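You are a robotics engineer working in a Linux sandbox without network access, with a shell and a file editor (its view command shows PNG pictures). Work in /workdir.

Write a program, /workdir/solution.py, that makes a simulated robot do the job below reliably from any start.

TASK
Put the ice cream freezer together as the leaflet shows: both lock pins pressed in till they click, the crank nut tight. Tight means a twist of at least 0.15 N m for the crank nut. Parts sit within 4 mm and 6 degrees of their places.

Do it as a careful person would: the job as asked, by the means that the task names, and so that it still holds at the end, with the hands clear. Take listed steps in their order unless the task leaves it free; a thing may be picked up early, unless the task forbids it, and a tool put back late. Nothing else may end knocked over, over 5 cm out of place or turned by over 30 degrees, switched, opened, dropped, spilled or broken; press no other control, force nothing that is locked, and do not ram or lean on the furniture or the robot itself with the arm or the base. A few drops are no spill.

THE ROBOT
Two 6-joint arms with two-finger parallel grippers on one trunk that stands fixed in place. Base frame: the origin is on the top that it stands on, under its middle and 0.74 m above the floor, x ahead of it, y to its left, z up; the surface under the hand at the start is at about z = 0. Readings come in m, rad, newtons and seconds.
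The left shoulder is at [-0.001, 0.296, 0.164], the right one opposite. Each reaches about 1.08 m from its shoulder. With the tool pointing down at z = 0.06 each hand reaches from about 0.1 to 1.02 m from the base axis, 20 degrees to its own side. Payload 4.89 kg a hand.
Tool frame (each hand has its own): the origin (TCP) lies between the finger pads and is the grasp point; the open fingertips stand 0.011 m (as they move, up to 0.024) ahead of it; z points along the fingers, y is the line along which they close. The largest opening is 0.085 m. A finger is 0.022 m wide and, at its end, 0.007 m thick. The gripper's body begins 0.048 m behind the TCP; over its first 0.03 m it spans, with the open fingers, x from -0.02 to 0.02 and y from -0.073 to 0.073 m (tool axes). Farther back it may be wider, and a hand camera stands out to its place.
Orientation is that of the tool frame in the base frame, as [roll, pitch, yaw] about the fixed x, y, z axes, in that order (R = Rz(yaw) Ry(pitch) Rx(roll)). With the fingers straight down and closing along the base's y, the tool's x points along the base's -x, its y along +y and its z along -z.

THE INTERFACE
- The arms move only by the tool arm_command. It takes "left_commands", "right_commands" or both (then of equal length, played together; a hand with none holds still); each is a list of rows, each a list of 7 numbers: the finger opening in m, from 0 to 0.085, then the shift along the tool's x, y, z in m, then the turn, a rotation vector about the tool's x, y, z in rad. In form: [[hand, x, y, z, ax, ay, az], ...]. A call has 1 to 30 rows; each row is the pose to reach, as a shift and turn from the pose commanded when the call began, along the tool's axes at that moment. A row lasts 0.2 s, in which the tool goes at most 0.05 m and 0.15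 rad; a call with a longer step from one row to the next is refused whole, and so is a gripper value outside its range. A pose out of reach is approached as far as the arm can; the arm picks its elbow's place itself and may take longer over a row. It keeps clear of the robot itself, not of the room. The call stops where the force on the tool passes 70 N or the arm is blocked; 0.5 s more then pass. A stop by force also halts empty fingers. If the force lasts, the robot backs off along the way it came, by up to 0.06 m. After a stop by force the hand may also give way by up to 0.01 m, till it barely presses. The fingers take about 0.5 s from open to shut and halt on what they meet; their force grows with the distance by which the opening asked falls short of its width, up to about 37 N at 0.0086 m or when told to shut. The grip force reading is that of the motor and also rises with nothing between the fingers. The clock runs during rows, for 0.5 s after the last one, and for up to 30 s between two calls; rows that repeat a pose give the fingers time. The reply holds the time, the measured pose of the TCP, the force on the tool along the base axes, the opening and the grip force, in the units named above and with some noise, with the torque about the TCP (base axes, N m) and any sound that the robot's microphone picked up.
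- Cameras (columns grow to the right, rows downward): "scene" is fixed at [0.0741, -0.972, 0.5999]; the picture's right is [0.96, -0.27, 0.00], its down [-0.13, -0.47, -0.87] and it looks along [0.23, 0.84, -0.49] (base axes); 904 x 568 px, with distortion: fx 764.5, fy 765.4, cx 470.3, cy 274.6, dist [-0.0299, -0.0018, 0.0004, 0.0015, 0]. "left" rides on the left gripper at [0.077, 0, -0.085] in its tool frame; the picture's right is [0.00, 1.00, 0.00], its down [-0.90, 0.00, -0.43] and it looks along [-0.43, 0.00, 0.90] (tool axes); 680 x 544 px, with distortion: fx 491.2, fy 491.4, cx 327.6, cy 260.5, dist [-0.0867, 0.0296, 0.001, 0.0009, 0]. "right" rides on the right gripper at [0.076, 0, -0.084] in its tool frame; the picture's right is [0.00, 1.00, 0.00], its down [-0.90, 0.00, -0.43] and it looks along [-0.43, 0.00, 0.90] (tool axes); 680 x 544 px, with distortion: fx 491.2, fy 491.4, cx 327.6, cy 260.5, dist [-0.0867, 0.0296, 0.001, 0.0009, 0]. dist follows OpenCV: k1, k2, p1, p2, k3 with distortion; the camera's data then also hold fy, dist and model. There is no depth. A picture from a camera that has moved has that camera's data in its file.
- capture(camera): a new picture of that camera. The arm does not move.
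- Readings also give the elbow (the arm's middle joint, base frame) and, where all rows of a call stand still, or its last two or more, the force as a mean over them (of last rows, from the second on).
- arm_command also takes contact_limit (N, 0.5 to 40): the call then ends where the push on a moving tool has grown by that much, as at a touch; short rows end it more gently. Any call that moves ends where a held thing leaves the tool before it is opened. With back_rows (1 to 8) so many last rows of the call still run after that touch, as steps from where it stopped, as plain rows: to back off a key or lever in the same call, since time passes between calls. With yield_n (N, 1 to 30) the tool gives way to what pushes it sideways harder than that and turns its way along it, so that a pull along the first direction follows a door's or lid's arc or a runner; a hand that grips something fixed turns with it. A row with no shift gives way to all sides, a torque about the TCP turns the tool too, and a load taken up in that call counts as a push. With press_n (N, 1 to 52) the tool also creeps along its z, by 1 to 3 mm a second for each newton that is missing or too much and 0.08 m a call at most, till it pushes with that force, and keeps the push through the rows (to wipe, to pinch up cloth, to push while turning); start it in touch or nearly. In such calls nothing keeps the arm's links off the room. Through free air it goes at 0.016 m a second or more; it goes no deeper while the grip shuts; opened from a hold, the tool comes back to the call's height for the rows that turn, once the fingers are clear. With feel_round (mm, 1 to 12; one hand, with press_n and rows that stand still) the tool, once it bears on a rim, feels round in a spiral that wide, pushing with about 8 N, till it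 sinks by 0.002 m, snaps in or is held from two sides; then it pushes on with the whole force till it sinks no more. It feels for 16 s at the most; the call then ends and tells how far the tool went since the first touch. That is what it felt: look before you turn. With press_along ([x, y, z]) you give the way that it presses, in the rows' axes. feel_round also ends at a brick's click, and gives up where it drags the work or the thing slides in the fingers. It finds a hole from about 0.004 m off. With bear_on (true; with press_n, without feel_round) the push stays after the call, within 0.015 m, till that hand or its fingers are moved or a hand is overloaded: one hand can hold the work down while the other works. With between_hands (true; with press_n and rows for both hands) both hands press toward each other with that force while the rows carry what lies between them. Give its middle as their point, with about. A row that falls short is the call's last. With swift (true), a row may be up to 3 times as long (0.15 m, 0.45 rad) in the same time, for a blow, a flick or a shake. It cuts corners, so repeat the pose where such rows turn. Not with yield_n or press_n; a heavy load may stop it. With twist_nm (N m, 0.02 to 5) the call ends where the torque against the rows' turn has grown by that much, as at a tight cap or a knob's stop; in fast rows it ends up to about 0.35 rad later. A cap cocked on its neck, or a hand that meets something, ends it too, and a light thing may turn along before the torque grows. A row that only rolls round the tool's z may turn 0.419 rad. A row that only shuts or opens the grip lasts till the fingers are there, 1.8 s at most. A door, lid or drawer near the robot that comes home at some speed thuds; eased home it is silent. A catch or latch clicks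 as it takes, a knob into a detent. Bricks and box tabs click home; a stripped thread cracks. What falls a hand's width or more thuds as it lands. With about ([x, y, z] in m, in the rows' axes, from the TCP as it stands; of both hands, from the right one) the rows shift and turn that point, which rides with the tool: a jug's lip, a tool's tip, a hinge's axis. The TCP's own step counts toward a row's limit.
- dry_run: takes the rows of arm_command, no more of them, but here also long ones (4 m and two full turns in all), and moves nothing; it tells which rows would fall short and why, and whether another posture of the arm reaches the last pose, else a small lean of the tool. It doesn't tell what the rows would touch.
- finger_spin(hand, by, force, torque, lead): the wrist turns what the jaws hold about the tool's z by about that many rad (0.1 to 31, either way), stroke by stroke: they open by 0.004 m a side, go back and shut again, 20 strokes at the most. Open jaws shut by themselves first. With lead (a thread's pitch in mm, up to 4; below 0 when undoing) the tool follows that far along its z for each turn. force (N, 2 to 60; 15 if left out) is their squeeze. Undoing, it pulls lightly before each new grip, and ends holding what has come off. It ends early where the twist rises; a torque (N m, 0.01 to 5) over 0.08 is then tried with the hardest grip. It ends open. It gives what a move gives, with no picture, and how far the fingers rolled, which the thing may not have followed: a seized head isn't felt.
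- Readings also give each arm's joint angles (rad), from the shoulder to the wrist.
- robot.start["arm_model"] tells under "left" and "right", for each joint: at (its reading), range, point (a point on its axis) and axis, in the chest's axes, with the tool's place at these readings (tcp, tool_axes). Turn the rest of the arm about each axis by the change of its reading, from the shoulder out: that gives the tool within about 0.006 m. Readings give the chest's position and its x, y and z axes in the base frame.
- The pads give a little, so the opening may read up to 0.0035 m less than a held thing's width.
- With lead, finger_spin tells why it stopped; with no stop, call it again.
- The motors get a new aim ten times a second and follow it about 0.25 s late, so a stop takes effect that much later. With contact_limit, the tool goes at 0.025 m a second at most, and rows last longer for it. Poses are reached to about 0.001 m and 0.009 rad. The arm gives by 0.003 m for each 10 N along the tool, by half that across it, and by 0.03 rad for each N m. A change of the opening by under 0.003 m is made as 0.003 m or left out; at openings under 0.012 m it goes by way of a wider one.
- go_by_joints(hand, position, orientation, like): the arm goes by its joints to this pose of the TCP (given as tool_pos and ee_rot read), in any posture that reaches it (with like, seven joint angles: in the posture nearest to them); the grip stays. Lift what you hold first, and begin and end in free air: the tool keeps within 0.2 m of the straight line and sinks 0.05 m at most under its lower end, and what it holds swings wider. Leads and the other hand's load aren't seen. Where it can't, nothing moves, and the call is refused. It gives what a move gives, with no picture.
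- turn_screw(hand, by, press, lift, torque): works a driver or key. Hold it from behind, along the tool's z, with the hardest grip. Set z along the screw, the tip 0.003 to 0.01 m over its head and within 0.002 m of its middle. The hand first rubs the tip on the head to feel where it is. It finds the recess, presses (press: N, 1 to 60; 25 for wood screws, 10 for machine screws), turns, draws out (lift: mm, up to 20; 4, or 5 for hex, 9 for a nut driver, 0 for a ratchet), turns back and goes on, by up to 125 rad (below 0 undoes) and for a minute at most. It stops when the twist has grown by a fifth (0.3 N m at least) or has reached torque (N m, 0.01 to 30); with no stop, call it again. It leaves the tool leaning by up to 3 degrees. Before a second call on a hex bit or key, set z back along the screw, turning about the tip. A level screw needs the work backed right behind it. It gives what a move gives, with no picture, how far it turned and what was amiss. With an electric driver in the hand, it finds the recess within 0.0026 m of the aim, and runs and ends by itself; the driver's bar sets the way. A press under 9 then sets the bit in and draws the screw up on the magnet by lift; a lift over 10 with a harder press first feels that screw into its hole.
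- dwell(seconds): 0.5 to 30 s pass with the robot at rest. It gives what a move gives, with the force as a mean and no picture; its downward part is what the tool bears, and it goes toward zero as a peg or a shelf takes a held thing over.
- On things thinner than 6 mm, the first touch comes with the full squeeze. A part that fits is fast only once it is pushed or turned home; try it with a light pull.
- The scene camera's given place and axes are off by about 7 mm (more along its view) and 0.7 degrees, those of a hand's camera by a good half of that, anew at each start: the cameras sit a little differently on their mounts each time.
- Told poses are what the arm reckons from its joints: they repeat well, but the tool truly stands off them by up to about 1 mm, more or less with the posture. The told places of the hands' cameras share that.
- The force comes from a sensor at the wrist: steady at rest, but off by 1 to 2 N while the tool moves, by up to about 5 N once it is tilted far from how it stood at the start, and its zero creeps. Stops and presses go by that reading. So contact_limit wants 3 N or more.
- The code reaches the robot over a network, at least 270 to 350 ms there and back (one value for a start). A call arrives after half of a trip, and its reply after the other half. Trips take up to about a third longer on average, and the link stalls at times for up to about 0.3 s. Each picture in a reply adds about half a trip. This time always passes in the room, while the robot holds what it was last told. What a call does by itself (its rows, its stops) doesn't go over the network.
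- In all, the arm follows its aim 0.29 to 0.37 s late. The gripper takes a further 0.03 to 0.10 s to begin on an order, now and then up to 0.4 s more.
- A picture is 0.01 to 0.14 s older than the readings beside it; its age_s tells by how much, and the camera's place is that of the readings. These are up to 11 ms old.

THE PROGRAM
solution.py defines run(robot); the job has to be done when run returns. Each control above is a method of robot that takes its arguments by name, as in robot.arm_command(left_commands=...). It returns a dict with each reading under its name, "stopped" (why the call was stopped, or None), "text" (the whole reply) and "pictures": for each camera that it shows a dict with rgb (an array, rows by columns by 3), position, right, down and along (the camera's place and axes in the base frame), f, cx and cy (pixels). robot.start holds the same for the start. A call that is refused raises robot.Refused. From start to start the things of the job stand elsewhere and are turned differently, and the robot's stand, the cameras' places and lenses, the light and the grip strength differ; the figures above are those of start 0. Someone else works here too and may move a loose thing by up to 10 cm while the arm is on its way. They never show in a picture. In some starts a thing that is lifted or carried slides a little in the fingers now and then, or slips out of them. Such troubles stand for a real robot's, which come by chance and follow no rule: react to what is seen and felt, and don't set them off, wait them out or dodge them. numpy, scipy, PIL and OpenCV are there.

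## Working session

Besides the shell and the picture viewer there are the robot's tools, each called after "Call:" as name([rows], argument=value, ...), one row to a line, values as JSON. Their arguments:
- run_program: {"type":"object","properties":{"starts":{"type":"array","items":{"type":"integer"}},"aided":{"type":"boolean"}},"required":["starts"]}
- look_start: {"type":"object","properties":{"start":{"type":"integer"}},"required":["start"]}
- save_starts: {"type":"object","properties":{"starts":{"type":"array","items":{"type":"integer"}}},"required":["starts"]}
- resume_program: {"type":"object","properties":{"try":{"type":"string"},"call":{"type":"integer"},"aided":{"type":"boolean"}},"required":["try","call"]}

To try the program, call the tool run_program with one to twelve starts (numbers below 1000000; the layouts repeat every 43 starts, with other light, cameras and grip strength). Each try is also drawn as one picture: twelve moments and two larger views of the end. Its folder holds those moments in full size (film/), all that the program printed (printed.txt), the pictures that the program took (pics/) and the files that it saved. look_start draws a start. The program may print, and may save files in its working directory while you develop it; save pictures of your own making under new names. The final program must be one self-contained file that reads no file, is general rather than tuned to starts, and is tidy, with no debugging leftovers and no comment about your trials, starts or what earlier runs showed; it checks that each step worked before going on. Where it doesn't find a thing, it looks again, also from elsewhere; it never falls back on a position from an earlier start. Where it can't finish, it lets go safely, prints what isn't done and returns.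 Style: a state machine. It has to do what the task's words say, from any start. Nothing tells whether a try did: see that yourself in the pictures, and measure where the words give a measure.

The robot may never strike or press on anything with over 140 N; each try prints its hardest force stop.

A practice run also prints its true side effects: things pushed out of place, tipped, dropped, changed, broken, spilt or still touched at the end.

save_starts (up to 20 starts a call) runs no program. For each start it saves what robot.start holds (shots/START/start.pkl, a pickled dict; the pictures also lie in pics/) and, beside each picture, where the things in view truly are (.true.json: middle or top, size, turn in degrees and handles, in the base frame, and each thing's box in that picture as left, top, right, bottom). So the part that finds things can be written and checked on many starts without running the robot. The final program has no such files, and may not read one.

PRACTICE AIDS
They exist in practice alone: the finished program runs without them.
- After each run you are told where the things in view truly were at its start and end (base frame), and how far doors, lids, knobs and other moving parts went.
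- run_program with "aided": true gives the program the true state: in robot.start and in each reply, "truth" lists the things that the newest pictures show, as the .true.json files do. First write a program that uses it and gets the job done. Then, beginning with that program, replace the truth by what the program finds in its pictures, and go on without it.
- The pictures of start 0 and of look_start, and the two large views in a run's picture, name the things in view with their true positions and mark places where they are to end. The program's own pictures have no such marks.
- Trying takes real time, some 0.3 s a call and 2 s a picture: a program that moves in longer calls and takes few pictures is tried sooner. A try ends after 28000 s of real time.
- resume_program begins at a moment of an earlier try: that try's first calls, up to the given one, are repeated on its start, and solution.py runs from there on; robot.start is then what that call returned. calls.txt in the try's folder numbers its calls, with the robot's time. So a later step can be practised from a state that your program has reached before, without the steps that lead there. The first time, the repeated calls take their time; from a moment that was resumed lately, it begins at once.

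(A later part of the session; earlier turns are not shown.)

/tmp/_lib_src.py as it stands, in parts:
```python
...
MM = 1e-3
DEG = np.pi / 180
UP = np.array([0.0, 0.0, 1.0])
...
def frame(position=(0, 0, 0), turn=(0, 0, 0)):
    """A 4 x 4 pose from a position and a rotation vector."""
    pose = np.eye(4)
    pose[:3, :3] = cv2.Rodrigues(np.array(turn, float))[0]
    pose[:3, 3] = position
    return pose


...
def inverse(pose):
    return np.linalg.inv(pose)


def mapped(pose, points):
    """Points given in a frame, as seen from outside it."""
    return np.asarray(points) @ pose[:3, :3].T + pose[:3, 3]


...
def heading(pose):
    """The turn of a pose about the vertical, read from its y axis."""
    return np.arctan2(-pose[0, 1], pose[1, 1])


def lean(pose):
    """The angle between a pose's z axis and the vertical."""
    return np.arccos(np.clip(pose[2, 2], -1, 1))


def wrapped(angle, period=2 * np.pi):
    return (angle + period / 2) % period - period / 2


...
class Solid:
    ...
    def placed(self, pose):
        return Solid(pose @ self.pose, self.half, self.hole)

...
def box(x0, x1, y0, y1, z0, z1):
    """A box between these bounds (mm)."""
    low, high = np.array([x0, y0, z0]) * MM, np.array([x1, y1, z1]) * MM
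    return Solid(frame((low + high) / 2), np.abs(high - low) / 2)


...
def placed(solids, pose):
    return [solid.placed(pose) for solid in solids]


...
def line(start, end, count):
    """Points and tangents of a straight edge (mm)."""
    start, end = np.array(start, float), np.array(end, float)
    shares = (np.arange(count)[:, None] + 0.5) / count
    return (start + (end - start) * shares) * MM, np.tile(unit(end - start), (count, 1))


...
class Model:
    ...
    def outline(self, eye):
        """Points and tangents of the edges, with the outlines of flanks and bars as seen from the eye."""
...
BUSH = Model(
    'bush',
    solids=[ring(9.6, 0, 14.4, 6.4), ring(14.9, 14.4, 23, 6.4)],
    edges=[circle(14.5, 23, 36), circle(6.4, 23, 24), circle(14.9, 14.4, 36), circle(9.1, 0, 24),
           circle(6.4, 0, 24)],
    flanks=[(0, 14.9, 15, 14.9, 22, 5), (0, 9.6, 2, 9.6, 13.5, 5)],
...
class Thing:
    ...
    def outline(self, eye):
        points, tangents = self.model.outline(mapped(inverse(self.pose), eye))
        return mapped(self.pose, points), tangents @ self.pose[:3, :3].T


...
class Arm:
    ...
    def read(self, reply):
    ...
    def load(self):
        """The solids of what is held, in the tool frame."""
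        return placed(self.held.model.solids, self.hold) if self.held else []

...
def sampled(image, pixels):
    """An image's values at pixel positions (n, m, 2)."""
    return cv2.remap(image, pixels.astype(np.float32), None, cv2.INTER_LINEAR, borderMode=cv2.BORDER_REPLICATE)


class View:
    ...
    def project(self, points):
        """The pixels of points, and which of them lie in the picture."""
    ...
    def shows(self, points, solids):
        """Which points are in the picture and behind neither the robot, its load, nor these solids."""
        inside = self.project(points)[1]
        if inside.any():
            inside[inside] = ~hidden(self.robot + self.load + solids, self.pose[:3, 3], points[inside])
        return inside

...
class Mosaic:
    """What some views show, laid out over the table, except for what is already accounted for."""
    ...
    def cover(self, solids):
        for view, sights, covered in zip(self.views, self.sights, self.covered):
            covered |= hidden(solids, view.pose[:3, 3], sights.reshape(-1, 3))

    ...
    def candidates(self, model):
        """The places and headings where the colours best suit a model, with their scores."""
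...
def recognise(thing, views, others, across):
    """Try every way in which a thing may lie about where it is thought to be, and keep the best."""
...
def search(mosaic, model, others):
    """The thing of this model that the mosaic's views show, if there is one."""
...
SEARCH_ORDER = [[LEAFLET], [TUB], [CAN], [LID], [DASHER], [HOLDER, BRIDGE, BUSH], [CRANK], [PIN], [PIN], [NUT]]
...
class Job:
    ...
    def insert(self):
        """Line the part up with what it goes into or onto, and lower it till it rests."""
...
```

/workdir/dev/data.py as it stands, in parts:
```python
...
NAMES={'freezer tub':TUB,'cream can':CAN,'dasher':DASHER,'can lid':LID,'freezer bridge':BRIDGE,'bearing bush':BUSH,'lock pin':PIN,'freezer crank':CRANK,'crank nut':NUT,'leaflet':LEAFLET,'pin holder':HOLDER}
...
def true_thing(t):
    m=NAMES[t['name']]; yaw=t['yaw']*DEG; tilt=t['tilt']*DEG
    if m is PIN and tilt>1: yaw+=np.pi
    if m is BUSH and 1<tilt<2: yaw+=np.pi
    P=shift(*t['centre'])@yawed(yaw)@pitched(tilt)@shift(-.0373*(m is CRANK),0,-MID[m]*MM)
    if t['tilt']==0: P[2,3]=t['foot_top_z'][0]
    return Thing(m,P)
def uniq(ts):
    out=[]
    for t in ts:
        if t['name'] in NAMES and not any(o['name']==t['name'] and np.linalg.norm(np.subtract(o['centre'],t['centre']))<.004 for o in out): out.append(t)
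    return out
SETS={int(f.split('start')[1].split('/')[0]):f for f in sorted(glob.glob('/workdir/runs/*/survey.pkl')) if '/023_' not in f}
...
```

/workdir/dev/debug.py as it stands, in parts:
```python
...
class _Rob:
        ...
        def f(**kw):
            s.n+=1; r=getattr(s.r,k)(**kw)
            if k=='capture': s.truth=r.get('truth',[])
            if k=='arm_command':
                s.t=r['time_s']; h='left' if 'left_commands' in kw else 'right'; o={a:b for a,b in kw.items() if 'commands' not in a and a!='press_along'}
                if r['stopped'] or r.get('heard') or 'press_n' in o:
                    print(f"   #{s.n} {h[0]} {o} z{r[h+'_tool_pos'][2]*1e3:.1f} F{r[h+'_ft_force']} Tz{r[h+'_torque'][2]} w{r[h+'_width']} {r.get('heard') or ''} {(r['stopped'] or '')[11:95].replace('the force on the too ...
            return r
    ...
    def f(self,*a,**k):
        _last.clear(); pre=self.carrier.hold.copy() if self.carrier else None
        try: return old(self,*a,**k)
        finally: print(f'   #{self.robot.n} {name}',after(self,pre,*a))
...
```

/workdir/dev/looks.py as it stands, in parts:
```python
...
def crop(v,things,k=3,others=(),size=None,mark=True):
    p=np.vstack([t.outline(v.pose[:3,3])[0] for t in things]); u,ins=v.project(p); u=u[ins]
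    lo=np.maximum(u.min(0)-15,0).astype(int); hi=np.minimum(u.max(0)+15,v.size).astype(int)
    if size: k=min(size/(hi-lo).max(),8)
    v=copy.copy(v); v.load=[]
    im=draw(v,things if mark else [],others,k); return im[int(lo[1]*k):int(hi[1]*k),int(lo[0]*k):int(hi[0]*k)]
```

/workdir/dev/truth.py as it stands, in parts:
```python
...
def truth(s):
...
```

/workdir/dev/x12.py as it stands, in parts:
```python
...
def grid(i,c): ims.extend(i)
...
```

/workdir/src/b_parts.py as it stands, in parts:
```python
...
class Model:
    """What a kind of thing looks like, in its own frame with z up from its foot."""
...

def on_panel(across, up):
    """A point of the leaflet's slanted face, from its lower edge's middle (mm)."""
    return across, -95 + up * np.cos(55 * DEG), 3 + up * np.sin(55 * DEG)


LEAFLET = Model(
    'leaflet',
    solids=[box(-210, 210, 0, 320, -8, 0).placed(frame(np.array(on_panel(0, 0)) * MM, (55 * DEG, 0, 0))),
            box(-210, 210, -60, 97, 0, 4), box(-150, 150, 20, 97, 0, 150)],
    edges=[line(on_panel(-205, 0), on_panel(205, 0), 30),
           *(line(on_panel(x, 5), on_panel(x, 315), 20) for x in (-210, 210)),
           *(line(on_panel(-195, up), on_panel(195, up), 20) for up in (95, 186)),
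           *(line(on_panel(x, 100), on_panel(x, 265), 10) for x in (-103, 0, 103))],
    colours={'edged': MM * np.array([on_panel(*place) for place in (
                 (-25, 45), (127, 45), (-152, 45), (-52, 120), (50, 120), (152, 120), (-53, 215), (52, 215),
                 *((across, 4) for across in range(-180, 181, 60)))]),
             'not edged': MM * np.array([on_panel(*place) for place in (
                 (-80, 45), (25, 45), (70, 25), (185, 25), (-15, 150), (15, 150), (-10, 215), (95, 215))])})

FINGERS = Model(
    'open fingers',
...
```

```bash
cd /workdir && cat build.sh dev/debug.py dev/looks.py dev/data.py dev/lib.py dev/fake.py dev/x13.py dev/x14.py dev/shape.py dev/t_search.py dev/grid.py dev/truth.py
```

```text
#!/bin/sh
cd /workdir && cat src/[a-z]_*.py > solution.py
[ "$1" = dev ] && cat dev/debug.py >> solution.py
python -m pyflakes solution.py 2>/dev/null; python -m py_compile solution.py


# ===== debug wrapper (dev builds only) =====
import time as _time, pickle as _pickle
_NAMES={'freezer tub':TUB,'cream can':CAN,'dasher':DASHER,'can lid':LID,'freezer bridge':BRIDGE,'bearing bush':BUSH,'lock pin':PIN,'freezer crank':CRANK,'crank nut':NUT,'leaflet':LEAFLET,'pin holder':HOLDER}
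_MID={TUB:93.5,CAN:64,DASHER:104,LID:15,BRIDGE:9,BUSH:11.5,PIN:-2.5,CRANK:26,NUT:12,LEAFLET:133,HOLDER:15}
class _Rob:
    def __init__(s,r): s.r=r; s.start=r.start; s.Refused=r.Refused; s.n=0; s.truth=[]; s.t=0
    def __getattr__(s,k):
        def f(**kw):
            s.n+=1; r=getattr(s.r,k)(**kw)
            if k=='capture': s.truth=r.get('truth',[])
            if k=='arm_command':
                s.t=r['time_s']; h='left' if 'left_commands' in kw else 'right'; o={a:b for a,b in kw.items() if 'commands' not in a and a!='press_along'}
                if r['stopped'] or r.get('heard') or 'press_n' in o:
                    print(f"   #{s.n} {h[0]} {o} z{r[h+'_tool_pos'][2]*1e3:.1f} F{r[h+'_ft_force']} Tz{r[h+'_torque'][2]} w{r[h+'_width']} {r.get('heard') or ''} {(r['stopped'] or '')[11:95].replace('the force on the tool changed by as much as was asked','touch')}")
            return r
        return f
def _err(job,th):
    c=mapped(th.pose,(.0373*(th.model is CRANK),0,_MID[th.model]*MM)); ts=[t for t in job.robot.truth if _NAMES.get(t['name']) is th.model]
    if not ts: return f'{th.model.name[-4:]}:?t{lean(th.pose)/DEG:.1f}'
    t=min(ts,key=lambda t:np.linalg.norm(c-t['centre'])); e=(c-t['centre'])*1e3
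    y=f" y{wrapped(heading(th.pose)-t['yaw']*DEG,th.model.period)/DEG:.1f}" if th.model.period>1 else ''
    return f"{th.model.name[-4:]}:({e[0]:.1f},{e[1]:.1f},{e[2]:.1f}) t{lean(th.pose)/DEG:.1f}/{t['tilt']}{y}"
_last=[]
_fit=fit
def fit(*a,**k):
    m=_fit(*a,**k); _last.append(m); return m
def _wrap(name,after):
    old=getattr(Job,name)
    def f(self,*a,**k):
        _last.clear(); pre=self.carrier.hold.copy() if self.carrier else None
        try: return old(self,*a,**k)
        finally: print(f'   #{self.robot.n} {name}',after(self,pre,*a))
    setattr(Job,name,f)
_ms=lambda ms:' '.join(f'{m.share:.2f}/{m.count}' for m in ms)
def _dh(j,pre):
    d=j.carrier.hold@inverse(pre); return f'd{((j.carrier.hold-pre)[:3,3]*1e3).round(1)} r{(turn_of(d)/DEG).round(1)}'
_wrap('confirm',lambda j,pre,th,*a:_err(j,th)+' '+_ms([max(_last,key=lambda m:m.merit)]))
_wrap('sight_held',lambda j,pre,v:_err(j,j.carrier.held)+' '+_ms(_last)+' '+_dh(j,pre))
_wrap('sight_freezer',lambda j,pre,v,parts=():' '.join(_err(j,t) for t in [j.freezer[0],*parts])+' '+_ms(_last))
_wrap('check_seat',lambda j,pre,th,v:_err(j,th)+f' z{th.position[2]*1e3:.1f} '+_ms(_last))
def _state(name):
    old=getattr(Job,name)
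    def f(self):
        t=_time.process_time(); n=self.robot.n
        try: return old(self)
        finally:
            p=self.plan; x=''
            if name in('choose','carry') and p:
                end=p.target@inverse(p.thing.pose)@(p.tool if name=='choose' else p.arm.tool); tl=lambda T: round(np.arctan2(T[2,0],-T[2,2])/DEG)
                x=f"{p.thing.model.name} {p.arm.name[0]}{'' if p.step else '*'} {tl(p.tool)}>{tl(end)} c{p.cost:.1f} at {p.thing.position.round(3)}"
            print(f'[{name} #{n}-{self.robot.n} t{self.robot.t:.0f} cpu{_time.process_time()-t:.0f}] {x}')
            _dump(self,name)
    setattr(Job,name,f)
_LOOKS=[]
def _dump(j,name):
    _pickle.dump(({k:v for k,v in j.robot.start.items() if k!='pictures'},_LOOKS),open('looks.pkl','wb'))
_look=Arm.look
def look(self):
    v=_look(self); R=self.room
    _LOOKS.append(dict(n=self.robot.n,arm=self.name,tool=v.tool,lens=v.lens,dist=v.distortion,mount=self.mount,truth=self.robot.truth,
        arms={a.name:(a.tool,a.joints,a.width) for a in R.arms},held=R.things.index(self.held) if self.held else None,
        things=[(t.model.name,t.pose.copy()) for t in R.things]))
    return v
Arm.look=look
for _s in State:
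    if _s is not State.END: _state(_s.name.lower())
def run(robot):
    Job(_Rob(robot)).run()
import sys; sys.path.insert(0,'/workdir/dev')
from data import *
MODELS={m.name:m for m in NAMES.values()}
def looks(run):
    """views of a dev run: dict call number -> (view, room, truth things)"""
    d=glob.glob(f'/workdir/runs/{run}*')[0]; st,L=pickle.load(open(d+'/looks.pkl','rb')); rb=Rb(); rb.start=st
    pics=sorted(glob.glob(d+'/pics/*.png'),key=lambda f:int(os.path.basename(f).split('_')[0])); pics=pics[len(pics)-len(L):]
    mounts={l['arm']:l['mount'] for l in L}; out={}
    for l,f in zip(L,pics):
        room=Room(); room.unseen=[]; A={h:Arm(rb,h,room) for h in('left','right')}
        for h,a in A.items(): a.tool,a.joints,a.width=l['arms'][h]; a.mount=mounts.get(h,CAMERA)
        room.things=[Thing(MODELS[n],p) for n,p in l['things']]; a=A[l['arm']]
        if l['held'] is not None: a.take(room.things[l['held']])
        v=View.__new__(View); v.arm=a; v.tool=l['tool']; v.lens=l['lens']; v.distortion=l['dist']; v.file=f; v.size=np.array([680,544])
        v.image=cv2.imread(f)[...,::-1].astype(np.float32); v.robot=a.solids(camera=False)+a.partner.solids()+Room.POLE; v.load=placed(a.load,a.tool)
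        v.room=room; v.truth=[true_thing(t) for t in uniq(l['truth'])]; v.n=l['n']; out[l['n']]=v
    return out
def crop(v,things,k=3,others=(),size=None,mark=True):
    p=np.vstack([t.outline(v.pose[:3,3])[0] for t in things]); u,ins=v.project(p); u=u[ins]
    lo=np.maximum(u.min(0)-15,0).astype(int); hi=np.minimum(u.max(0)+15,v.size).astype(int)
    if size: k=min(size/(hi-lo).max(),8)
    v=copy.copy(v); v.load=[]
    im=draw(v,things if mark else [],others,k); return im[int(lo[1]*k):int(hi[1]*k),int(lo[0]*k):int(hi[0]*k)]
import sys,time,glob; sys.path.insert(0,'/workdir/dev')
from fake import *
from grid import grid
from truth import truth
np.set_printoptions(precision=2,suppress=True,linewidth=160)
NAMES={'freezer tub':TUB,'cream can':CAN,'dasher':DASHER,'can lid':LID,'freezer bridge':BRIDGE,'bearing bush':BUSH,'lock pin':PIN,'freezer crank':CRANK,'crank nut':NUT,'leaflet':LEAFLET,'pin holder':HOLDER}
MID={TUB:93.5,CAN:64,DASHER:104,LID:15,BRIDGE:9,BUSH:11.5,PIN:-2.5,CRANK:26,NUT:12,LEAFLET:133,HOLDER:15}
def true_thing(t):
    m=NAMES[t['name']]; yaw=t['yaw']*DEG; tilt=t['tilt']*DEG
    if m is PIN and tilt>1: yaw+=np.pi
    if m is BUSH and 1<tilt<2: yaw+=np.pi
    P=shift(*t['centre'])@yawed(yaw)@pitched(tilt)@shift(-.0373*(m is CRANK),0,-MID[m]*MM)
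    if t['tilt']==0: P[2,3]=t['foot_top_z'][0]
    return Thing(m,P)
def uniq(ts):
    out=[]
    for t in ts:
        if t['name'] in NAMES and not any(o['name']==t['name'] and np.linalg.norm(np.subtract(o['centre'],t['centre']))<.004 for o in out): out.append(t)
    return out
SETS={int(f.split('start')[1].split('/')[0]):f for f in sorted(glob.glob('/workdir/runs/*/survey.pkl')) if '/023_' not in f}
class Rb: pass
def load(n,cal=True):
    out,st,tr=pickle.load(open(SETS[n],'rb')); rb=Rb(); rb.start=st; room=Room(); A={h:Arm(rb,h,room) for h in('left','right')}
    first={h:View(st['pictures'][h],A[h]) for h in A}; views=[]
    for h,pic,r in out:
        for a in A.values(): a.read(r)
        views.append(View(pic,A[h]))
    ms=[calibrate(a,[v for v in views if v.arm is a]+[first[h]]) for h,a in A.items()] if cal else None
    return room,views,[true_thing(t) for t in uniq(tr)],ms,(out,st)
def draw(view,things,others=(),k=1,col=(0,0,255),im=None):
    if im is None: im=cv2.resize(view.image[...,::-1].astype(np.uint8),None,fx=k,fy=k,interpolation=cv2.INTER_CUBIC)
    sol=list(others)+[s for t in things for s in t.solids()]
    for t in things:
        p,_=t.outline(view.pose[:3,3]); p=p[view.shows(p,sol)]
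        for u in view.project(p)[0]: cv2.circle(im,tuple(((u+.5)*k-.5).round().astype(int)),1,col,-1)
    return im
import glob, os
_src = ''.join(open(f).read() for f in sorted(glob.glob('/workdir/src/[a-z]_*.py')))
open('/tmp/_lib_src.py','w').write(_src)
exec(compile(_src, '/tmp/_lib_src.py', 'exec'))
"""kinematic stand-in for the robot, for offline planner tests"""
from lib import *
import pickle
class Fake:
    class Refused(Exception): pass
    def __init__(s,n):
        s.start=pickle.load(open(f'/workdir/shots/{n}/start.pkl','rb')); s.K={h:Linkage(s.start,h) for h in('left','right')}
        s.q={h:np.delete(s.start[h+'_joint angles'],2) for h in s.K}; s.w={h:.085 for h in s.K}; s.calls=0; s.rows=0
    def reply(s):
        r={'stopped':None,'text':'every row is in reach'}
        for h in s.K:
            T=s.K[h].chain(s.q[h])[0][0]
            r.update({h+'_tool_pos':T[:3,3],h+'_ee_rot':Rotation.from_matrix(T[:3,:3]).as_euler('xyz'),h+'_joint angles':np.insert(s.q[h],2,0),h+'_width':s.w[h],h+'_ft_force':[0,0,0],h+'_torque':[0,0,0]})
        return r
    def dry_run(s,**k): return s.reply()
    def arm_command(s,**k):
        for h in s.K:
            rows=k.get(h+'_commands')
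            if rows:
                R=np.array(rows); assert len(R)<=30
                P=np.array([np.eye(4)]+[frame(r[1:4],r[4:]) for r in R]); assert rows_between(P,.05*.11/.15)/len(R)<.15/.11+1e-6 or not R[:,1:6].any(),rows_between(P,.05)/len(R)
                q=s.K[h].solve(s.K[h].chain(s.q[h])[0][0]@P[-1])[0]; assert not np.isnan(q).any(); s.q[h]=q; s.w[h]=R[-1,0]; s.calls+=1; s.rows+=len(R)
        return s.reply()
import sys; sys.path.insert(0,'/workdir/dev')
from shape import *
ims=[]
for n in SETS:
    room,views,tr,ms,_=load(n); mo=Mosaic(views); t=[t for t in tr+layout(n) if t.model is LEAFLET] if False else [true_thing(t) for t in uniq(truth(n)) if t['name']=='leaflet']
    out=[]
    for sc,pose in mo.candidates(LEAFLET)[:4]:
        th=Thing(LEAFLET,pose); m=recognise(th,views,[],5); out.append(f"{sc:.2f}+{m.trust:.2f}/{m.count}@{np.linalg.norm(th.position-t[0].position)*1e3 if t else -1:.0f}")
        if len(out)==1 and n in(0,2): ims.append(draw(views[0],[th]))
    print(n,*out)
grid(ims,2)
import sys; sys.path.insert(0,'/workdir/dev')
from shape import *
ims=[]
for n in (0,19,4,23):
    room,views,tr,ms,_=load(n); t=[true_thing(t) for t in uniq(truth(n)) if t['name']=='leaflet'][0]
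    A,U=np.meshgrid(np.arange(-230,230,.75),np.arange(340,-20,-.75)); P=mapped(t.pose,np.stack(on_panel(A,U),-1)*MM); tot=0; w=1e-3
    for v in views:
        px,ins=v.project(P); ok=v.shows(P.reshape(-1,3),[]).reshape(ins.shape); tot=tot+sampled(v.image,px)*ok[...,None]; w=w+ok[...,None]
    im=(tot/w)[...,::-1].astype(np.uint8).copy()
    for a in range(-200,201,50): cv2.line(im,(int((a+230)/.75),470),(int((a+230)/.75),480),(0,0,255),1)
    for u in range(0,321,50): cv2.line(im,(0,int((340-u)/.75)),(12,int((340-u)/.75)),(0,0,255),1)
    ims.append(im)
grid(ims,2)
import sys; sys.path.insert(0,'/workdir/dev')
from looks import *
def sets(model):
    out=[]
    for run in ('026_start68','026_start3'):
        V=looks(run); L=pickle.load(open(f'/workdir/runs/{run}/looks.pkl','rb'))[1]
        vs=[V[l['n']] for l in L if l.get('of')==model.name]; th=vs[0].room.all_of(model)[0]
        tr=min([t for v in V.values() for t in v.truth if t.model is model],key=lambda t:np.linalg.norm(t.position-th.position))
        out.append((vs,tr,vs[0].room.solids([th])))
    return out
def show(model,pick=None,size=330,cols=4,mark=True,new=None,refit=True,gain=1.2):
    ims=[]
    for vs,tr,others in sets(model):
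        th=Thing(new or model,tr.pose.copy()); fit([th],vs,others,freedom(.7,.05,.01,.5))
        for v in vs:
            t=copy.copy(th)
            if refit: fit([t],[v],others,freedom(.4,.3,.01,.1))
            ims.append((v,t,others))
    grid([cv2.convertScaleAbs(crop(v,[t],size=size,others=o,mark=mark),alpha=gain) for i,(v,t,o) in enumerate(ims) if pick is None or i in pick],cols)
if __name__=='__main__':
    m={m.name.split()[-1]:m for m in MODELS.values()}[sys.argv[1]]
    show(m,[int(a) for a in sys.argv[3:]] or None,int(sys.argv[2]),1360//int(sys.argv[2]))

def tune(model,make,P,sig=1.0,rounds=(3,2,1.5,1,.8,.7,.7),fixed=()):
    names=[k for k in P if k not in fixed]; P=dict(P); P0=dict(P); S=[]
    for vs,tr,others in sets(model):
        th=Thing(make(**P),tr.pose.copy()); fit([th],vs,others,freedom(.5,.02,.01,.4))
        S+=[[v,th.pose.copy(),others,np.zeros(4)] for v in vs]
    n=len(names); info=None
    for tol in rounds:
        M=make(**P); Ms=[make(**{**P,k:P[k]+.02}) for k in names]; N=n+4*len(S); H=np.zeros((N,N)); g=np.zeros(N); sc=[]
        for i,(v,pose,others,d) in enumerate(S):
            at=lambda d:frame(d[:3]*MM)@pose@(yawed(d[3]*DEG) if pose[2,2]>.9 else frame(turn=(-d[3]*DEG,0,0)))
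            eye=v.pose[:3,3]; th=Thing(M,at(d)); p,t=th.outline(eye); seen=v.shows(p,others+th.solids())
            if seen.sum()<5: continue
            u=v.project(p)[0]; al=unit(v.project(p+1e-4*t)[0]-u); nr=al[:,::-1]*(1,-1); J=np.zeros((len(p),N))
            for k,th2 in [(k,Thing(m,at(d))) for k,m in enumerate(Ms)]+[(n+4*i+k,Thing(M,at(d+.02*np.eye(4)[k]))) for k in range(4)]:
                p2=th2.outline(eye)[0]
                if len(p2)==len(p): J[:,k]=np.clip(((v.project(p2)[0]-u)*nr).sum(1)/.02,-20,20)
            off,cl=v.edges_across(u[seen],al[seen],3*tol+2); J=J[seen]; w=cl*np.exp(-.5*(off/tol)**2); sc.append((cl*np.exp(-.5*off**2)).max(1).mean()); w/=(w.sum(1,keepdims=True)+.15)*tol**2
            H+=(J.T*w.sum(1))@J; g+=(w*off).sum(1)@J
        pr=np.r_[np.full(n,1/sig**2),np.tile([1/.3**2,1/.3**2,1/.25**2,1/.3**2],len(S))]; x=np.r_[[P[k]-P0[k] for k in names],np.concatenate([s[3] for s in S])]
        st=np.linalg.solve(H+np.diag(pr),g-pr*x); sd=np.sqrt(np.diag(np.linalg.inv(H+np.diag(pr))))
        for k,name in enumerate(names): P[name]+=st[k]
        for i,s in enumerate(S): s[3]+=st[n+4*i:n+4*i+4]
    print(' '.join(f'{k}={P[k]:.1f}({sd[i]:.1f})' for i,k in enumerate(names)),'| share',np.round(np.mean(sc),2),'mean shift',np.mean([s[3] for s in S],0),'sd',np.std([s[3] for s in S],0))
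    return make(**P)
import sys; sys.path.insert(0,'/workdir/dev')
from data import *
ORDER=([LEAFLET], [TUB], [CAN], [LID], [DASHER], [HOLDER, BRIDGE, BUSH], [CRANK], [PIN], [PIN], [NUT])
for n in ([int(a) for a in sys.argv[1:]] or sorted(SETS)):
    room,views,tt,ms,_=load(n); t0=time.time(); M=Mosaic(views,1); r,l,f=M.table_ends(); M.on_table=((TABLE_X>-.03)&(TABLE_X<f))[:,None]&(TABLE_Y>r)&(TABLE_Y<l); known=[]; line=[]
    for ms in ORDER:
        new=[]
        for m in ms:
            F=search(M,m,[s for t in known for s in t.solids()]); T=[t for t in tt if t.model is m]
            def err(th): return min([np.linalg.norm(th.position-t.position)/MM+(lean(inverse(t.pose)@th.pose)>.3)*100+(m.period>1 and abs(wrapped(heading(t.pose)-heading(th.pose),m.period))>.1)*1000 for t in T]+[9999])
            F.sort(key=lambda f:-(f[0]+2*f[1].share))
            bad=[f for f in F if err(f[2])>6]
            if F: known.append(F[0][2]); new+=F[0][2].solids(); line.append(f'{m.name[-4:]} {F[0][0]:.2f}/{F[0][1].share:.2f}'+(f' ERR{err(F[0][2]):.0f}' if err(F[0][2])>4 else '')+(f' ({bad[0][0]:.2f}/{bad[0][1].share:.2f})' if bad and bad[0] is not F[0] else ''))
            else: line.append(m.name+' NONE')
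        M.cover(new)
    print(n,f'{time.time()-t0:.0f}s',np.round(M.table_ends(),2),' | '.join(line),flush=True)
import sys,cv2,numpy as np
def grid(ims,cols,out='/workdir/dev/v.png',scale=1,rot=False):
    ims=[cv2.rotate(i,cv2.ROTATE_180) if rot else i for i in ims]
    h=max(i.shape[0] for i in ims); w=max(i.shape[1] for i in ims)
    ims=[cv2.copyMakeBorder(i,0,h-i.shape[0],0,w-i.shape[1],0) for i in ims]
    while len(ims)%cols: ims.append(ims[0]*0)
    im=np.vstack([np.hstack(ims[i:i+cols]) for i in range(0,len(ims),cols)])
    if scale!=1: im=cv2.resize(im,None,fx=scale,fy=scale,interpolation=cv2.INTER_CUBIC if scale>1 else cv2.INTER_AREA)
    cv2.imwrite(out,im)
import json,glob
def truth(s):
    out={}
    for c in ('scene','left','right'):
        for f in glob.glob(f'/workdir/shots/{s}/pics/000_{c}.true.json'):
            cnt={}
            for t in json.load(open(f))['things']:
                key=(t['name'],tuple(t['centre']))
                out[key]=t
    return list(out.values())
if __name__=='__main__':
    import sys,collections
    by=collections.defaultdict(list)
    for s in range(33):
        for t in truth(s): by[t['name']].append((s,t))
    for n,l in by.items():
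        print('==',n,len(l),set(tuple(t['size']) for s,t in l))
        print('  '+' | '.join(f"{s}:{t['centre'][0]:.2f},{t['centre'][1]:.2f},{t['centre'][2]*1000:.0f} y{t['yaw']:.0f}"+(f" t{t['tilt']}" if t['tilt'] else '') for s,t in l))
```

```bash
cd /workdir && export OMP_NUM_THREADS=1 OPENBLAS_NUM_THREADS=1 && cat > dev/x15.py <<'E'
import sys; sys.path.insert(0,'/workdir/dev')
from shape import *
from scipy.optimize import minimize
D=[]
for n in (0,19,4,23,2,6):
    room,views,tr,ms,_=load(n); t=[true_thing(t) for t in uniq(truth(n)) if t['name']=='leaflet'][0]
    print(n,[x for x in truth(n) if x['name']=='leaflet'][0])
    D.append((views,t))
def pan(A,U,s,y0): return np.stack([A,y0+U*np.cos(s*DEG),3+U*np.sin(s*DEG)],-1)
A,U=np.meshgrid(np.arange(-200,200,2.),np.arange(270,10,-2.))
def cost(x):
    c=[]
    for views,t in D:
        P=mapped(t.pose,pan(A,U,*x)*MM); L=[]
        for v in views:
            px,ins=v.project(P); 
            if ins.mean()<.2: continue
            g=np.log(sampled(v.image,px).mean(2)+10); g=cv2.GaussianBlur(g,(0,0),1)-cv2.GaussianBlur(g,(0,0),5); L.append((g,ins))
        for (a,i),(b,j) in itertools.combinations(L,2):
            m=i&j
            if m.mean()>.1: c.append(np.corrcoef(a[m],b[m])[0,1])
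    return -np.mean(c)
for s in (50,55,58,60,62,65,70):
    print(s,[round(cost((s,y)),2) for y in (-110,-100,-95,-90,-80,-70)])
E
python dev/x15.py
```

```text
0 {'name': 'leaflet', 'centre': [0.677, -0.057, 0.133], 'size': [0.42, 0.193, 0.265], 'yaw': -91.0, 'tilt': 0, 'foot_top_z': [0.0, 0.265], 'box': [481, 293, 689, 486]}
19 {'name': 'leaflet', 'centre': [0.681, -0.145, 0.133], 'size': [0.42, 0.193, 0.265], 'yaw': -89.0, 'tilt': 0, 'foot_top_z': [0.0, 0.265], 'box': [432, 222, 689, 551]}
4 {'name': 'leaflet', 'centre': [0.683, 0.01, 0.133], 'size': [0.42, 0.193, 0.265], 'yaw': -91.0, 'tilt': 0, 'foot_top_z': [0.0, 0.265], 'box': [343, 195, 689, 554]}
23 {'name': 'leaflet', 'centre': [0.668, 0.019, 0.133], 'size': [0.42, 0.193, 0.265], 'yaw': -87.0, 'tilt': 0, 'foot_top_z': [0.0, 0.265], 'box': [513, 162, 688, 468]}
2 {'name': 'leaflet', 'centre': [0.63, 0.082, 0.133], 'size': [0.42, 0.193, 0.265], 'yaw': -92.0, 'tilt': 0, 'foot_top_z': [0.0, 0.265], 'box': [459, 173, 688, 486]}
6 {'name': 'leaflet', 'centre': [0.693, 0.161, 0.133], 'size': [0.42, 0.193, 0.265], 'yaw': -89.0, 'tilt': 0, 'foot_top_z': [0.0, 0.265], 'box': [319, 169, 688, 554]}
50 [np.float64(-0.22), np.float64(-0.15), np.float64(-0.07), np.float64(-0.02), np.float64(0.02), np.float64(0.03)]
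55 [np.float64(-0.22), np.float64(-0.26), np.float64(-0.16), np.float64(-0.07), np.float64(0.01), np.float64(0.02)]
58 [np.float64(-0.13), np.float64(-0.33), np.float64(-0.25), np.float64(-0.13), np.float64(-0.01), np.float64(0.02)]
60 [np.float64(-0.08), np.float64(-0.3), np.float64(-0.32), np.float64(-0.19), np.float64(-0.02), np.float64(0.01)]
62 [np.float64(-0.04), np.float64(-0.23), np.float64(-0.33), np.float64(-0.27), np.float64(-0.04), np.float64(0.01)]
65 [np.float64(-0.01), np.float64(-0.12), np.float64(-0.25), np.float64(-0.3), np.float64(-0.1), np.float64(-0.01)]
70 [np.float64(0.0), np.float64(-0.03), np.float64(-0.1), np.float64(-0.19), np.float64(-0.2), np.float64(-0.06)]
```

```bash
cd /workdir && export OMP_NUM_THREADS=1 OPENBLAS_NUM_THREADS=1 && cat > dev/x14.py <<'E'
import sys; sys.path.insert(0,'/workdir/dev')
from shape import *
ims=[]
def pan(A,U,s=61,y0=-97): return np.stack([A,y0+U*np.cos(s*DEG),3+U*np.sin(s*DEG)],-1)
for n in (0,19,4,6):
    room,views,tr,ms,_=load(n); t=[true_thing(t) for t in uniq(truth(n)) if t['name']=='leaflet'][0]
    A,U=np.meshgrid(np.arange(-230,230,.75),np.arange(340,-20,-.75)); P=mapped(t.pose,pan(A,U)*MM)
    v=max(views,key=lambda v:v.shows(P[::10,::10].reshape(-1,3),[]).sum())
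    px,ins=v.project(P); im=(sampled(v.image,px)*ins[...,None])[...,::-1].astype(np.uint8).copy()
    for a in range(-200,201,50): cv2.line(im,(int((a+230)/.75),470),(int((a+230)/.75),480),(0,0,255),1)
    for u in range(0,321,50): cv2.line(im,(0,int((340-u)/.75)),(12,int((340-u)/.75)),(0,0,255),1)
    ims.append(im)
grid(ims,2)
E
python dev/x14.py
```

```text
(no output)
```

View /workdir/dev/v.png

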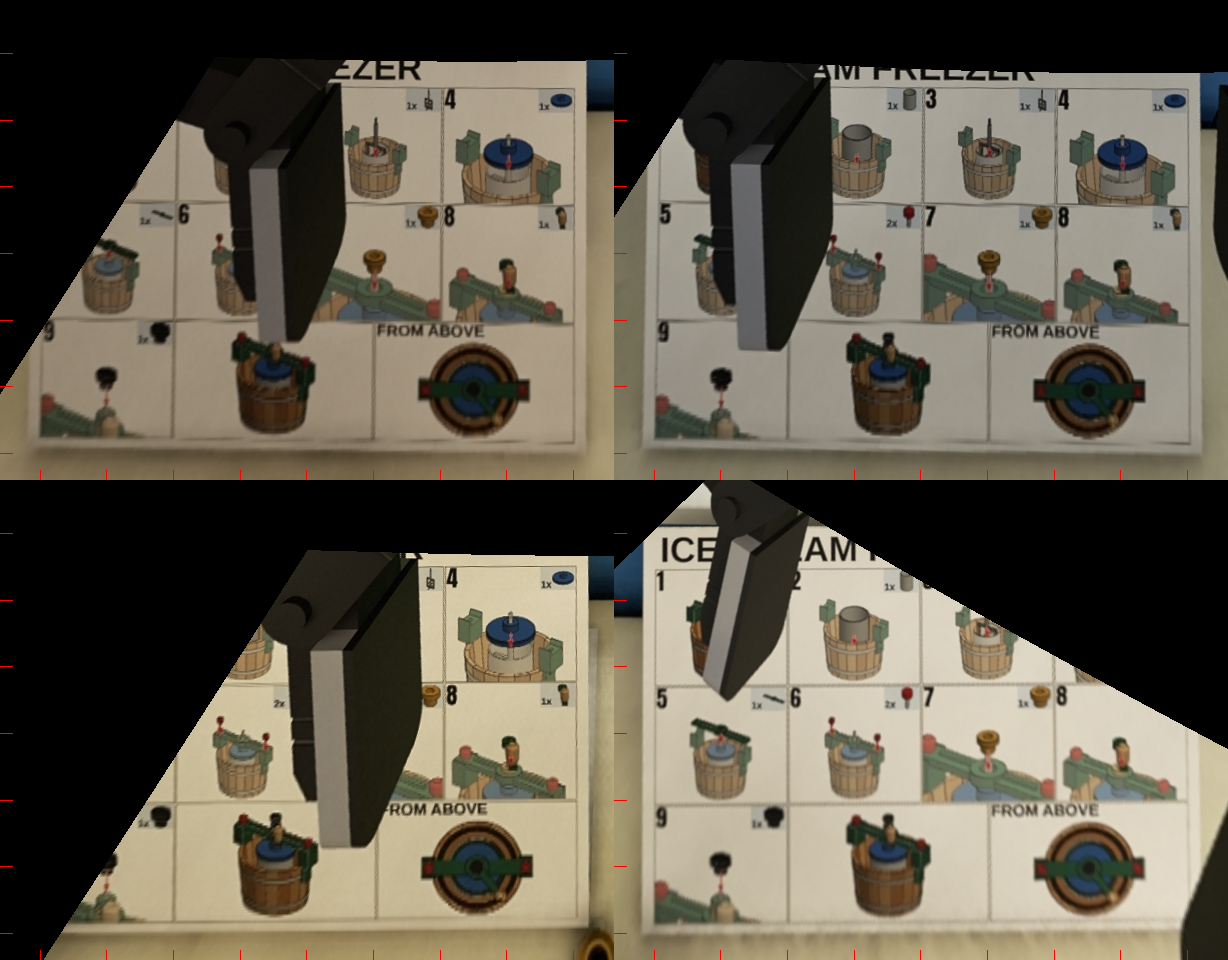

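```bash
cd /workdir && export OMP_NUM_THREADS=1 OPENBLAS_NUM_THREADS=1 && python - <<'E'
import re
s=open('src/b_parts.py').read()
a=s.index('def on_panel'); b=s.index('FINGERS = Model')
s=s[:a]+'''def on_panel(across, up):
    """A point of the leaflet's slanted face, from its lower edge's middle (mm)."""
    return across, -97 + up * np.cos(61 * DEG), 3 + up * np.sin(61 * DEG)


LEAFLET = Model(
    'leaflet',
    solids=[box(-210, 210, 0, 306, -8, 0).placed(frame(np.array(on_panel(0, 0)) * MM, (61 * DEG, 0, 0))),
            box(-210, 210, -60, 97, 0, 4), box(-150, 150, 20, 97, 0, 150)],
    edges=[*(line(on_panel(x, 5), on_panel(x, 300), 20) for x in (-209.5, 209.5)),
           *(line(on_panel(-195, up), on_panel(195, up), 24) for up in (1.5, 98, 186, 274)),
           *(line(on_panel(x, 102), on_panel(x, 270), 12) for x in (-100, 0, 100)),
           *(line(on_panel(x, 14), on_panel(x, 94), 6) for x in (-100, 50))],
    colours={'edged': MM * np.array([on_panel(*place) for place in (
                 (-25, 50), (125, 50), (-150, 55), (-50, 128), (50, 128), (150, 128), (-50, 220), (50, 220),
                 *((across, 6) for across in range(-180, 181, 60)))]),
             'not edged': MM * np.array([on_panel(*place) for place in (
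                 (-78, 50), (27, 50), (68, 30), (185, 30), (-13, 155), (18, 155), (-13, 225), (118, 250))])})

'''+s[b:]
open('src/b_parts.py','w').write(s)
E
python dev/x13.py
```

```text
0 0.72+0.72/255@1 0.57+0.47/245@109 0.55+0.23/161@66 0.54+0.28/147@120
1 0.74+0.69/267@0 0.55+0.29/174@66 0.55+0.24/262@123 0.54+0.21/540@314
14 0.85+0.60/459@2 0.55+0.17/141@323 0.54+0.41/454@109 0.54+0.21/161@308
17 0.79+0.56/316@2 0.52+0.18/355@463 0.52+0.20/276@410 0.51+0.19/89@908
19 0.84+0.72/250@1 0.60+0.36/136@100 0.60+0.25/150@16 0.55+0.28/153@77
2 0.79+0.57/343@2 0.56+0.23/152@131 0.56+0.28/151@180 0.55+0.27/285@107
20 0.69+0.63/263@1 0.68+0.28/140@247 0.59+0.27/150@153 0.58+0.20/491@247
23 0.73+0.61/257@2 0.57+0.16/463@240 0.54+0.17/211@243 0.54+0.29/70@267
24 0.78+0.62/267@0 0.60+0.19/129@126 0.59+0.15/412@403 0.55+0.25/146@122
4 0.63+0.72/252@1 0.59+0.25/175@98 0.59+0.20/233@16 0.57+0.29/131@244
6 0.81+0.72/276@1 0.54+0.28/117@109 0.53+0.17/125@851 0.53+0.18/84@941
9 0.74+0.66/265@1 0.57+0.25/216@81 0.55+0.23/252@165 0.55+0.20/446@170
```

```bash
cd /workdir && export OMP_NUM_THREADS=1 OPENBLAS_NUM_THREADS=1 && cat > dev/t_search.py <<'E'
import sys; sys.path.insert(0,'/workdir/dev')
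from data import *
for n in ([int(a) for a in sys.argv[1:]] or sorted(SETS)):
    room,views,tt,ms,_=load(n); t0=time.time(); M=Mosaic(views); others=[]; line=[]
    tt=tt+[true_thing(t) for t in uniq(truth(n)) if NAMES[t['name']] not in [x.model for x in tt]]
    for group in SEARCH_ORDER:
        c=len(others)
        for m in group:
            T=[t for t in tt if t.model is m]
            def err(th): return min([np.linalg.norm(th.position-t.position)/MM+(lean(inverse(t.pose)@th.pose)>.3)*100+(m.period>1 and abs(wrapped(heading(t.pose)-heading(th.pose),m.period))>.1)*1000 for t in T]+[9999])
            F=[]
            for sc,pose in M.candidates(m):
                th=Thing(m,pose); F.append((sc+2*recognise(th,views,others,5).trust,th))
            F.sort(key=lambda f:-f[0]); bad=[f for f in F if err(f[1])>6]
            if F and F[0][0]>1.65:
                others+=F[0][1].solids(); line.append(f'{m.name[-4:]} {F[0][0]:.2f} e{err(F[0][1]):.1f}'+(f' ({bad[0][0]:.2f})' if bad and bad[0] is not F[0] else ''))
            else: line.append(f'{m.name} NONE {F[0][0] if F else 0:.2f}'+('' if not T else f' e{err(F[0][1]):.1f}' if F else ' !!'))
        M.cover(others[c:])
    print(n,f'{time.time()-t0:.0f}s',' | '.join(line),flush=True)
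E
python dev/t_search.py 0 1 2 4 6 9 > /tmp/a.txt & python dev/t_search.py 14 17 19 20 23 24 > /tmp/b.txt; wait; cat /tmp/a.txt /tmp/b.txt
```

```text
0 13s flet 2.17 e1.1 (1.52) | tub 2.47 e0.5 |  can 2.29 e0.8 (1.07) | lid 2.64 e0.6 | sher 1.89 e1.2 (1.26) | lder 2.54 e1.1 | idge 2.33 e0.8 | bush 2.51 e1.1 | rank 2.60 e0.9 |  pin 2.15 e1.4 |  pin 2.08 e1.2 |  nut 2.56 e1.1 (1.29)
1 11s flet 2.13 e0.4 (1.42) | tub 2.41 e0.3 |  can 2.27 e0.6 (1.16) | lid 2.67 e0.7 | sher 2.06 e0.6 (0.97) | lder 2.45 e0.5 | idge 2.42 e0.6 | bush 2.29 e106.9 | rank 2.51 e1.0 (1.38) |  pin 2.11 e0.5 |  pin 2.05 e0.1 |  nut 2.59 e0.6 (1.22)
2 10s flet 1.92 e1.5 (1.50) | tub 2.20 e1.7 |  can 2.05 e1.9 (0.98) | lid 2.49 e2.5 | sher 1.91 e1.7 (1.33) | lder 2.39 e0.4 | idge 2.35 e1.2 | bush 2.21 e2.9 | rank 2.52 e0.4 |  pin 2.17 e1.1 |  pin 2.02 e1.5 |  nut 2.49 e0.8 (1.36)
4 11s flet 2.07 e1.4 (1.15) | tub 2.03 e0.3 |  can 2.13 e1.7 (1.08) | lid 2.50 e1.1 | sher 2.00 e0.9 (1.06) | lder 2.49 e1.2 | idge 2.50 e0.6 | bush 2.08 e2.4 | rank 2.43 e0.4 |  pin 2.30 e1.2 |  pin 2.27 e0.4 |  nut 2.56 e1.5 (1.27)
6 11s flet 2.25 e1.1 (1.11) | tub 2.19 e0.8 |  can 2.11 e1.4 (1.27) | lid 2.56 e0.8 | sher 1.93 e1.2 (1.11) | lder 2.51 e0.9 | idge 2.65 e1.3 | bush 2.21 e1.4 | rank 2.46 e1.2 |  pin 2.24 e1.4 |  pin 2.14 e0.9 |  nut 2.59 e0.9 (1.19)
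9 11s flet 2.06 e0.7 (1.50) | tub 2.33 e1.2 |  can 2.18 e1.2 (1.22) | lid 2.55 e1.7 | sher 1.87 e1.0 (1.27) | lder 2.51 e1.2 | idge 2.62 e1.1 | bush 2.37 e2.0 | rank 2.50 e2.6 |  pin 2.22 e1.1 |  pin 2.16 e0.7 |  nut 2.38 e1.3 (1.26)
14 11s flet 2.06 e1.6 (1.36) | tub 2.29 e1.2 |  can 2.13 e0.6 (1.50) | lid 2.59 e0.7 | sher 2.06 e0.4 (1.15) | lder 2.36 e1.7 | idge 2.52 e2.1 | bush 2.35 e2.0 | rank 2.26 e2.1 |  pin 2.09 e1.9 |  pin 1.99 e1.4 |  nut 2.40 e2.2 (1.51)
17 13s flet 1.90 e2.1 (0.95) | tub 2.23 e1.6 |  can 2.04 e2.1 (1.12) | lid 2.47 e2.6 | sher 1.90 e1.5 (1.02) | lder 2.41 e9999.0 | idge 2.31 e1.1 | bush 2.30 e1.8 | rank 2.60 e1.1 |  pin 2.21 e0.6 |  pin 1.90 e1.7 |  nut 2.41 e2.0 (1.43)
19 11s flet 2.29 e0.8 (1.32) | tub 2.50 e0.7 |  can 2.29 e1.0 (1.25) | lid 2.31 e1.1 (1.05) | sher 1.91 e0.8 (1.29) | lder 2.59 e0.6 | idge 2.58 e0.3 | bush 2.28 e113.0 | rank 2.44 e0.9 (1.24) |  pin 2.22 e0.4 |  pin 2.15 e0.8 |  nut 2.60 e0.9 (1.31)
20 12s flet 1.95 e0.9 (1.24) | tub 2.42 e0.6 |  can 2.18 e1.3 (0.98) | lid 2.62 e1.1 | sher 2.08 e0.7 (1.72) | lder 2.39 e1.6 | idge 2.38 e2.2 (1.38) | bush 2.24 e111.3 | rank 2.52 e1.4 |  pin 2.18 e2.3 |  pin 2.09 e1.1 |  nut 2.58 e1.0 (1.53)
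23 13s flet 1.94 e2.4 (1.19) | tub 2.12 e1.9 |  can 1.99 e1.9 (0.98) | lid 2.52 e2.0 | sher 1.77 e2.4 (1.49) | lder 2.55 e1.5 | idge 2.52 e1.1 | bush 2.34 e3.1 | rank 2.59 e0.8 |  pin 2.27 e1.3 |  pin 2.21 e2.2 |  nut 2.37 e1.3 (1.22)
24 13s flet 2.03 e0.4 (1.52) | tub 2.32 e0.8 |  can 2.14 e1.1 (1.20) | lid 2.54 e1.7 | sher 1.89 e1.6 (1.37) | lder 2.56 e0.5 | idge 2.25 e0.9 | bush 2.43 e0.4 | rank 2.50 e0.8 |  pin 2.16 e0.2 |  pin 1.80 e0.8 |  nut 2.67 e0.3
```

```bash
cd /workdir && export OMP_NUM_THREADS=1 OPENBLAS_NUM_THREADS=1 && cat > dev/x16.py <<'E'
import sys; sys.path.insert(0,'/workdir/dev')
from looks import *
for n in range(33):
    t=[t for t in uniq(truth(n)) if t['name']=='bearing bush']
    if t and t[0]['tilt']: print(n,t[0])
ims=[]
for n in (1,19,20):
    room,views,tt,ms,_=load(n); M=Mosaic(views); th=search(M,BUSH,[]); print(n,th.position,lean(th.pose)/DEG,np.arctan2(th.pose[1,2],th.pose[0,2])/DEG)
    vs=[v for v in views if v.shows(th.outline(UP)[0],[]).mean()>.9]
    ims+=[crop(v,[th],size=300) for v in vs[:4]]
grid(ims,4)
E
python dev/x16.py
```

```text
1 {'name': 'bearing bush', 'centre': [0.492, -0.225, 0.013], 'size': [0.03, 0.03, 0.023], 'yaw': 114.0, 'tilt': 69, 'foot_top_z': [-0.009, 0.034], 'box': [257, 64, 297, 105]}
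4 {'name': 'bearing bush', 'centre': [0.568, -0.207, 0.012], 'size': [0.03, 0.03, 0.023], 'yaw': -16.0, 'tilt': 180, 'foot_top_z': [0.0, 0.023], 'box': [324, 162, 357, 195]}
17 {'name': 'bearing bush', 'centre': [0.522, -0.139, 0.012], 'size': [0.03, 0.03, 0.023], 'yaw': -129.0, 'tilt': 180, 'foot_top_z': [0.0, 0.023]}
19 {'name': 'bearing bush', 'centre': [0.439, -0.499, 0.013], 'size': [0.03, 0.03, 0.023], 'yaw': 12.0, 'tilt': 69, 'foot_top_z': [-0.011, 0.036], 'box': [297, 58, 329, 93]}
20 {'name': 'bearing bush', 'centre': [0.354, -0.326, 0.013], 'size': [0.03, 0.03, 0.023], 'yaw': 113.0, 'tilt': 69, 'foot_top_z': [-0.011, 0.037], 'box': [560, -4, 608, 45]}
22 {'name': 'bearing bush', 'centre': [0.229, -0.335, 0.013], 'size': [0.03, 0.03, 0.023], 'yaw': -58.0, 'tilt': 69, 'foot_top_z': [-0.011, 0.036]}
31 {'name': 'bearing bush', 'centre': [0.554, -0.302, 0.012], 'size': [0.03, 0.03, 0.023], 'yaw': 94.0, 'tilt': 180, 'foot_top_z': [0.0, 0.023], 'box': [321, 38, 360, 81]}
1 [ 0.48 -0.22  0.01] 69.00008674168491 -28.972298452310252
19 [ 0.44 -0.49  0.01] 69.00008259780387 -97.52253946636964
20 [ 0.36 -0.32  0.01] 69.00030035358853 -129.3076677865405
```

View /workdir/dev/v.png

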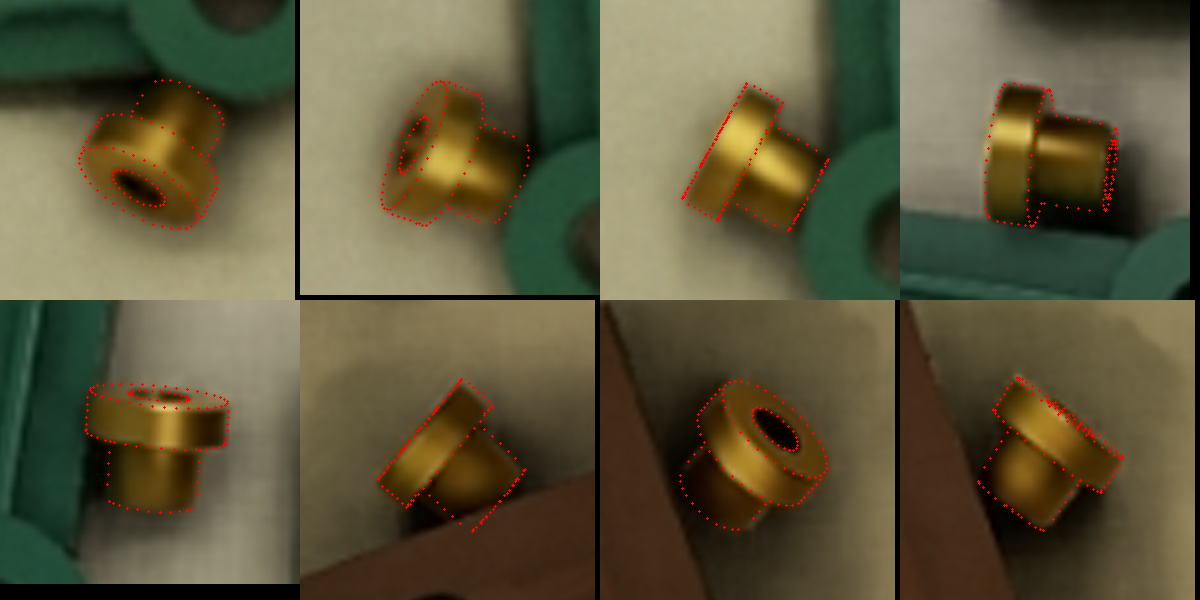

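```bash
cd /workdir && ./build.sh dev
```

```text
(no output)
```

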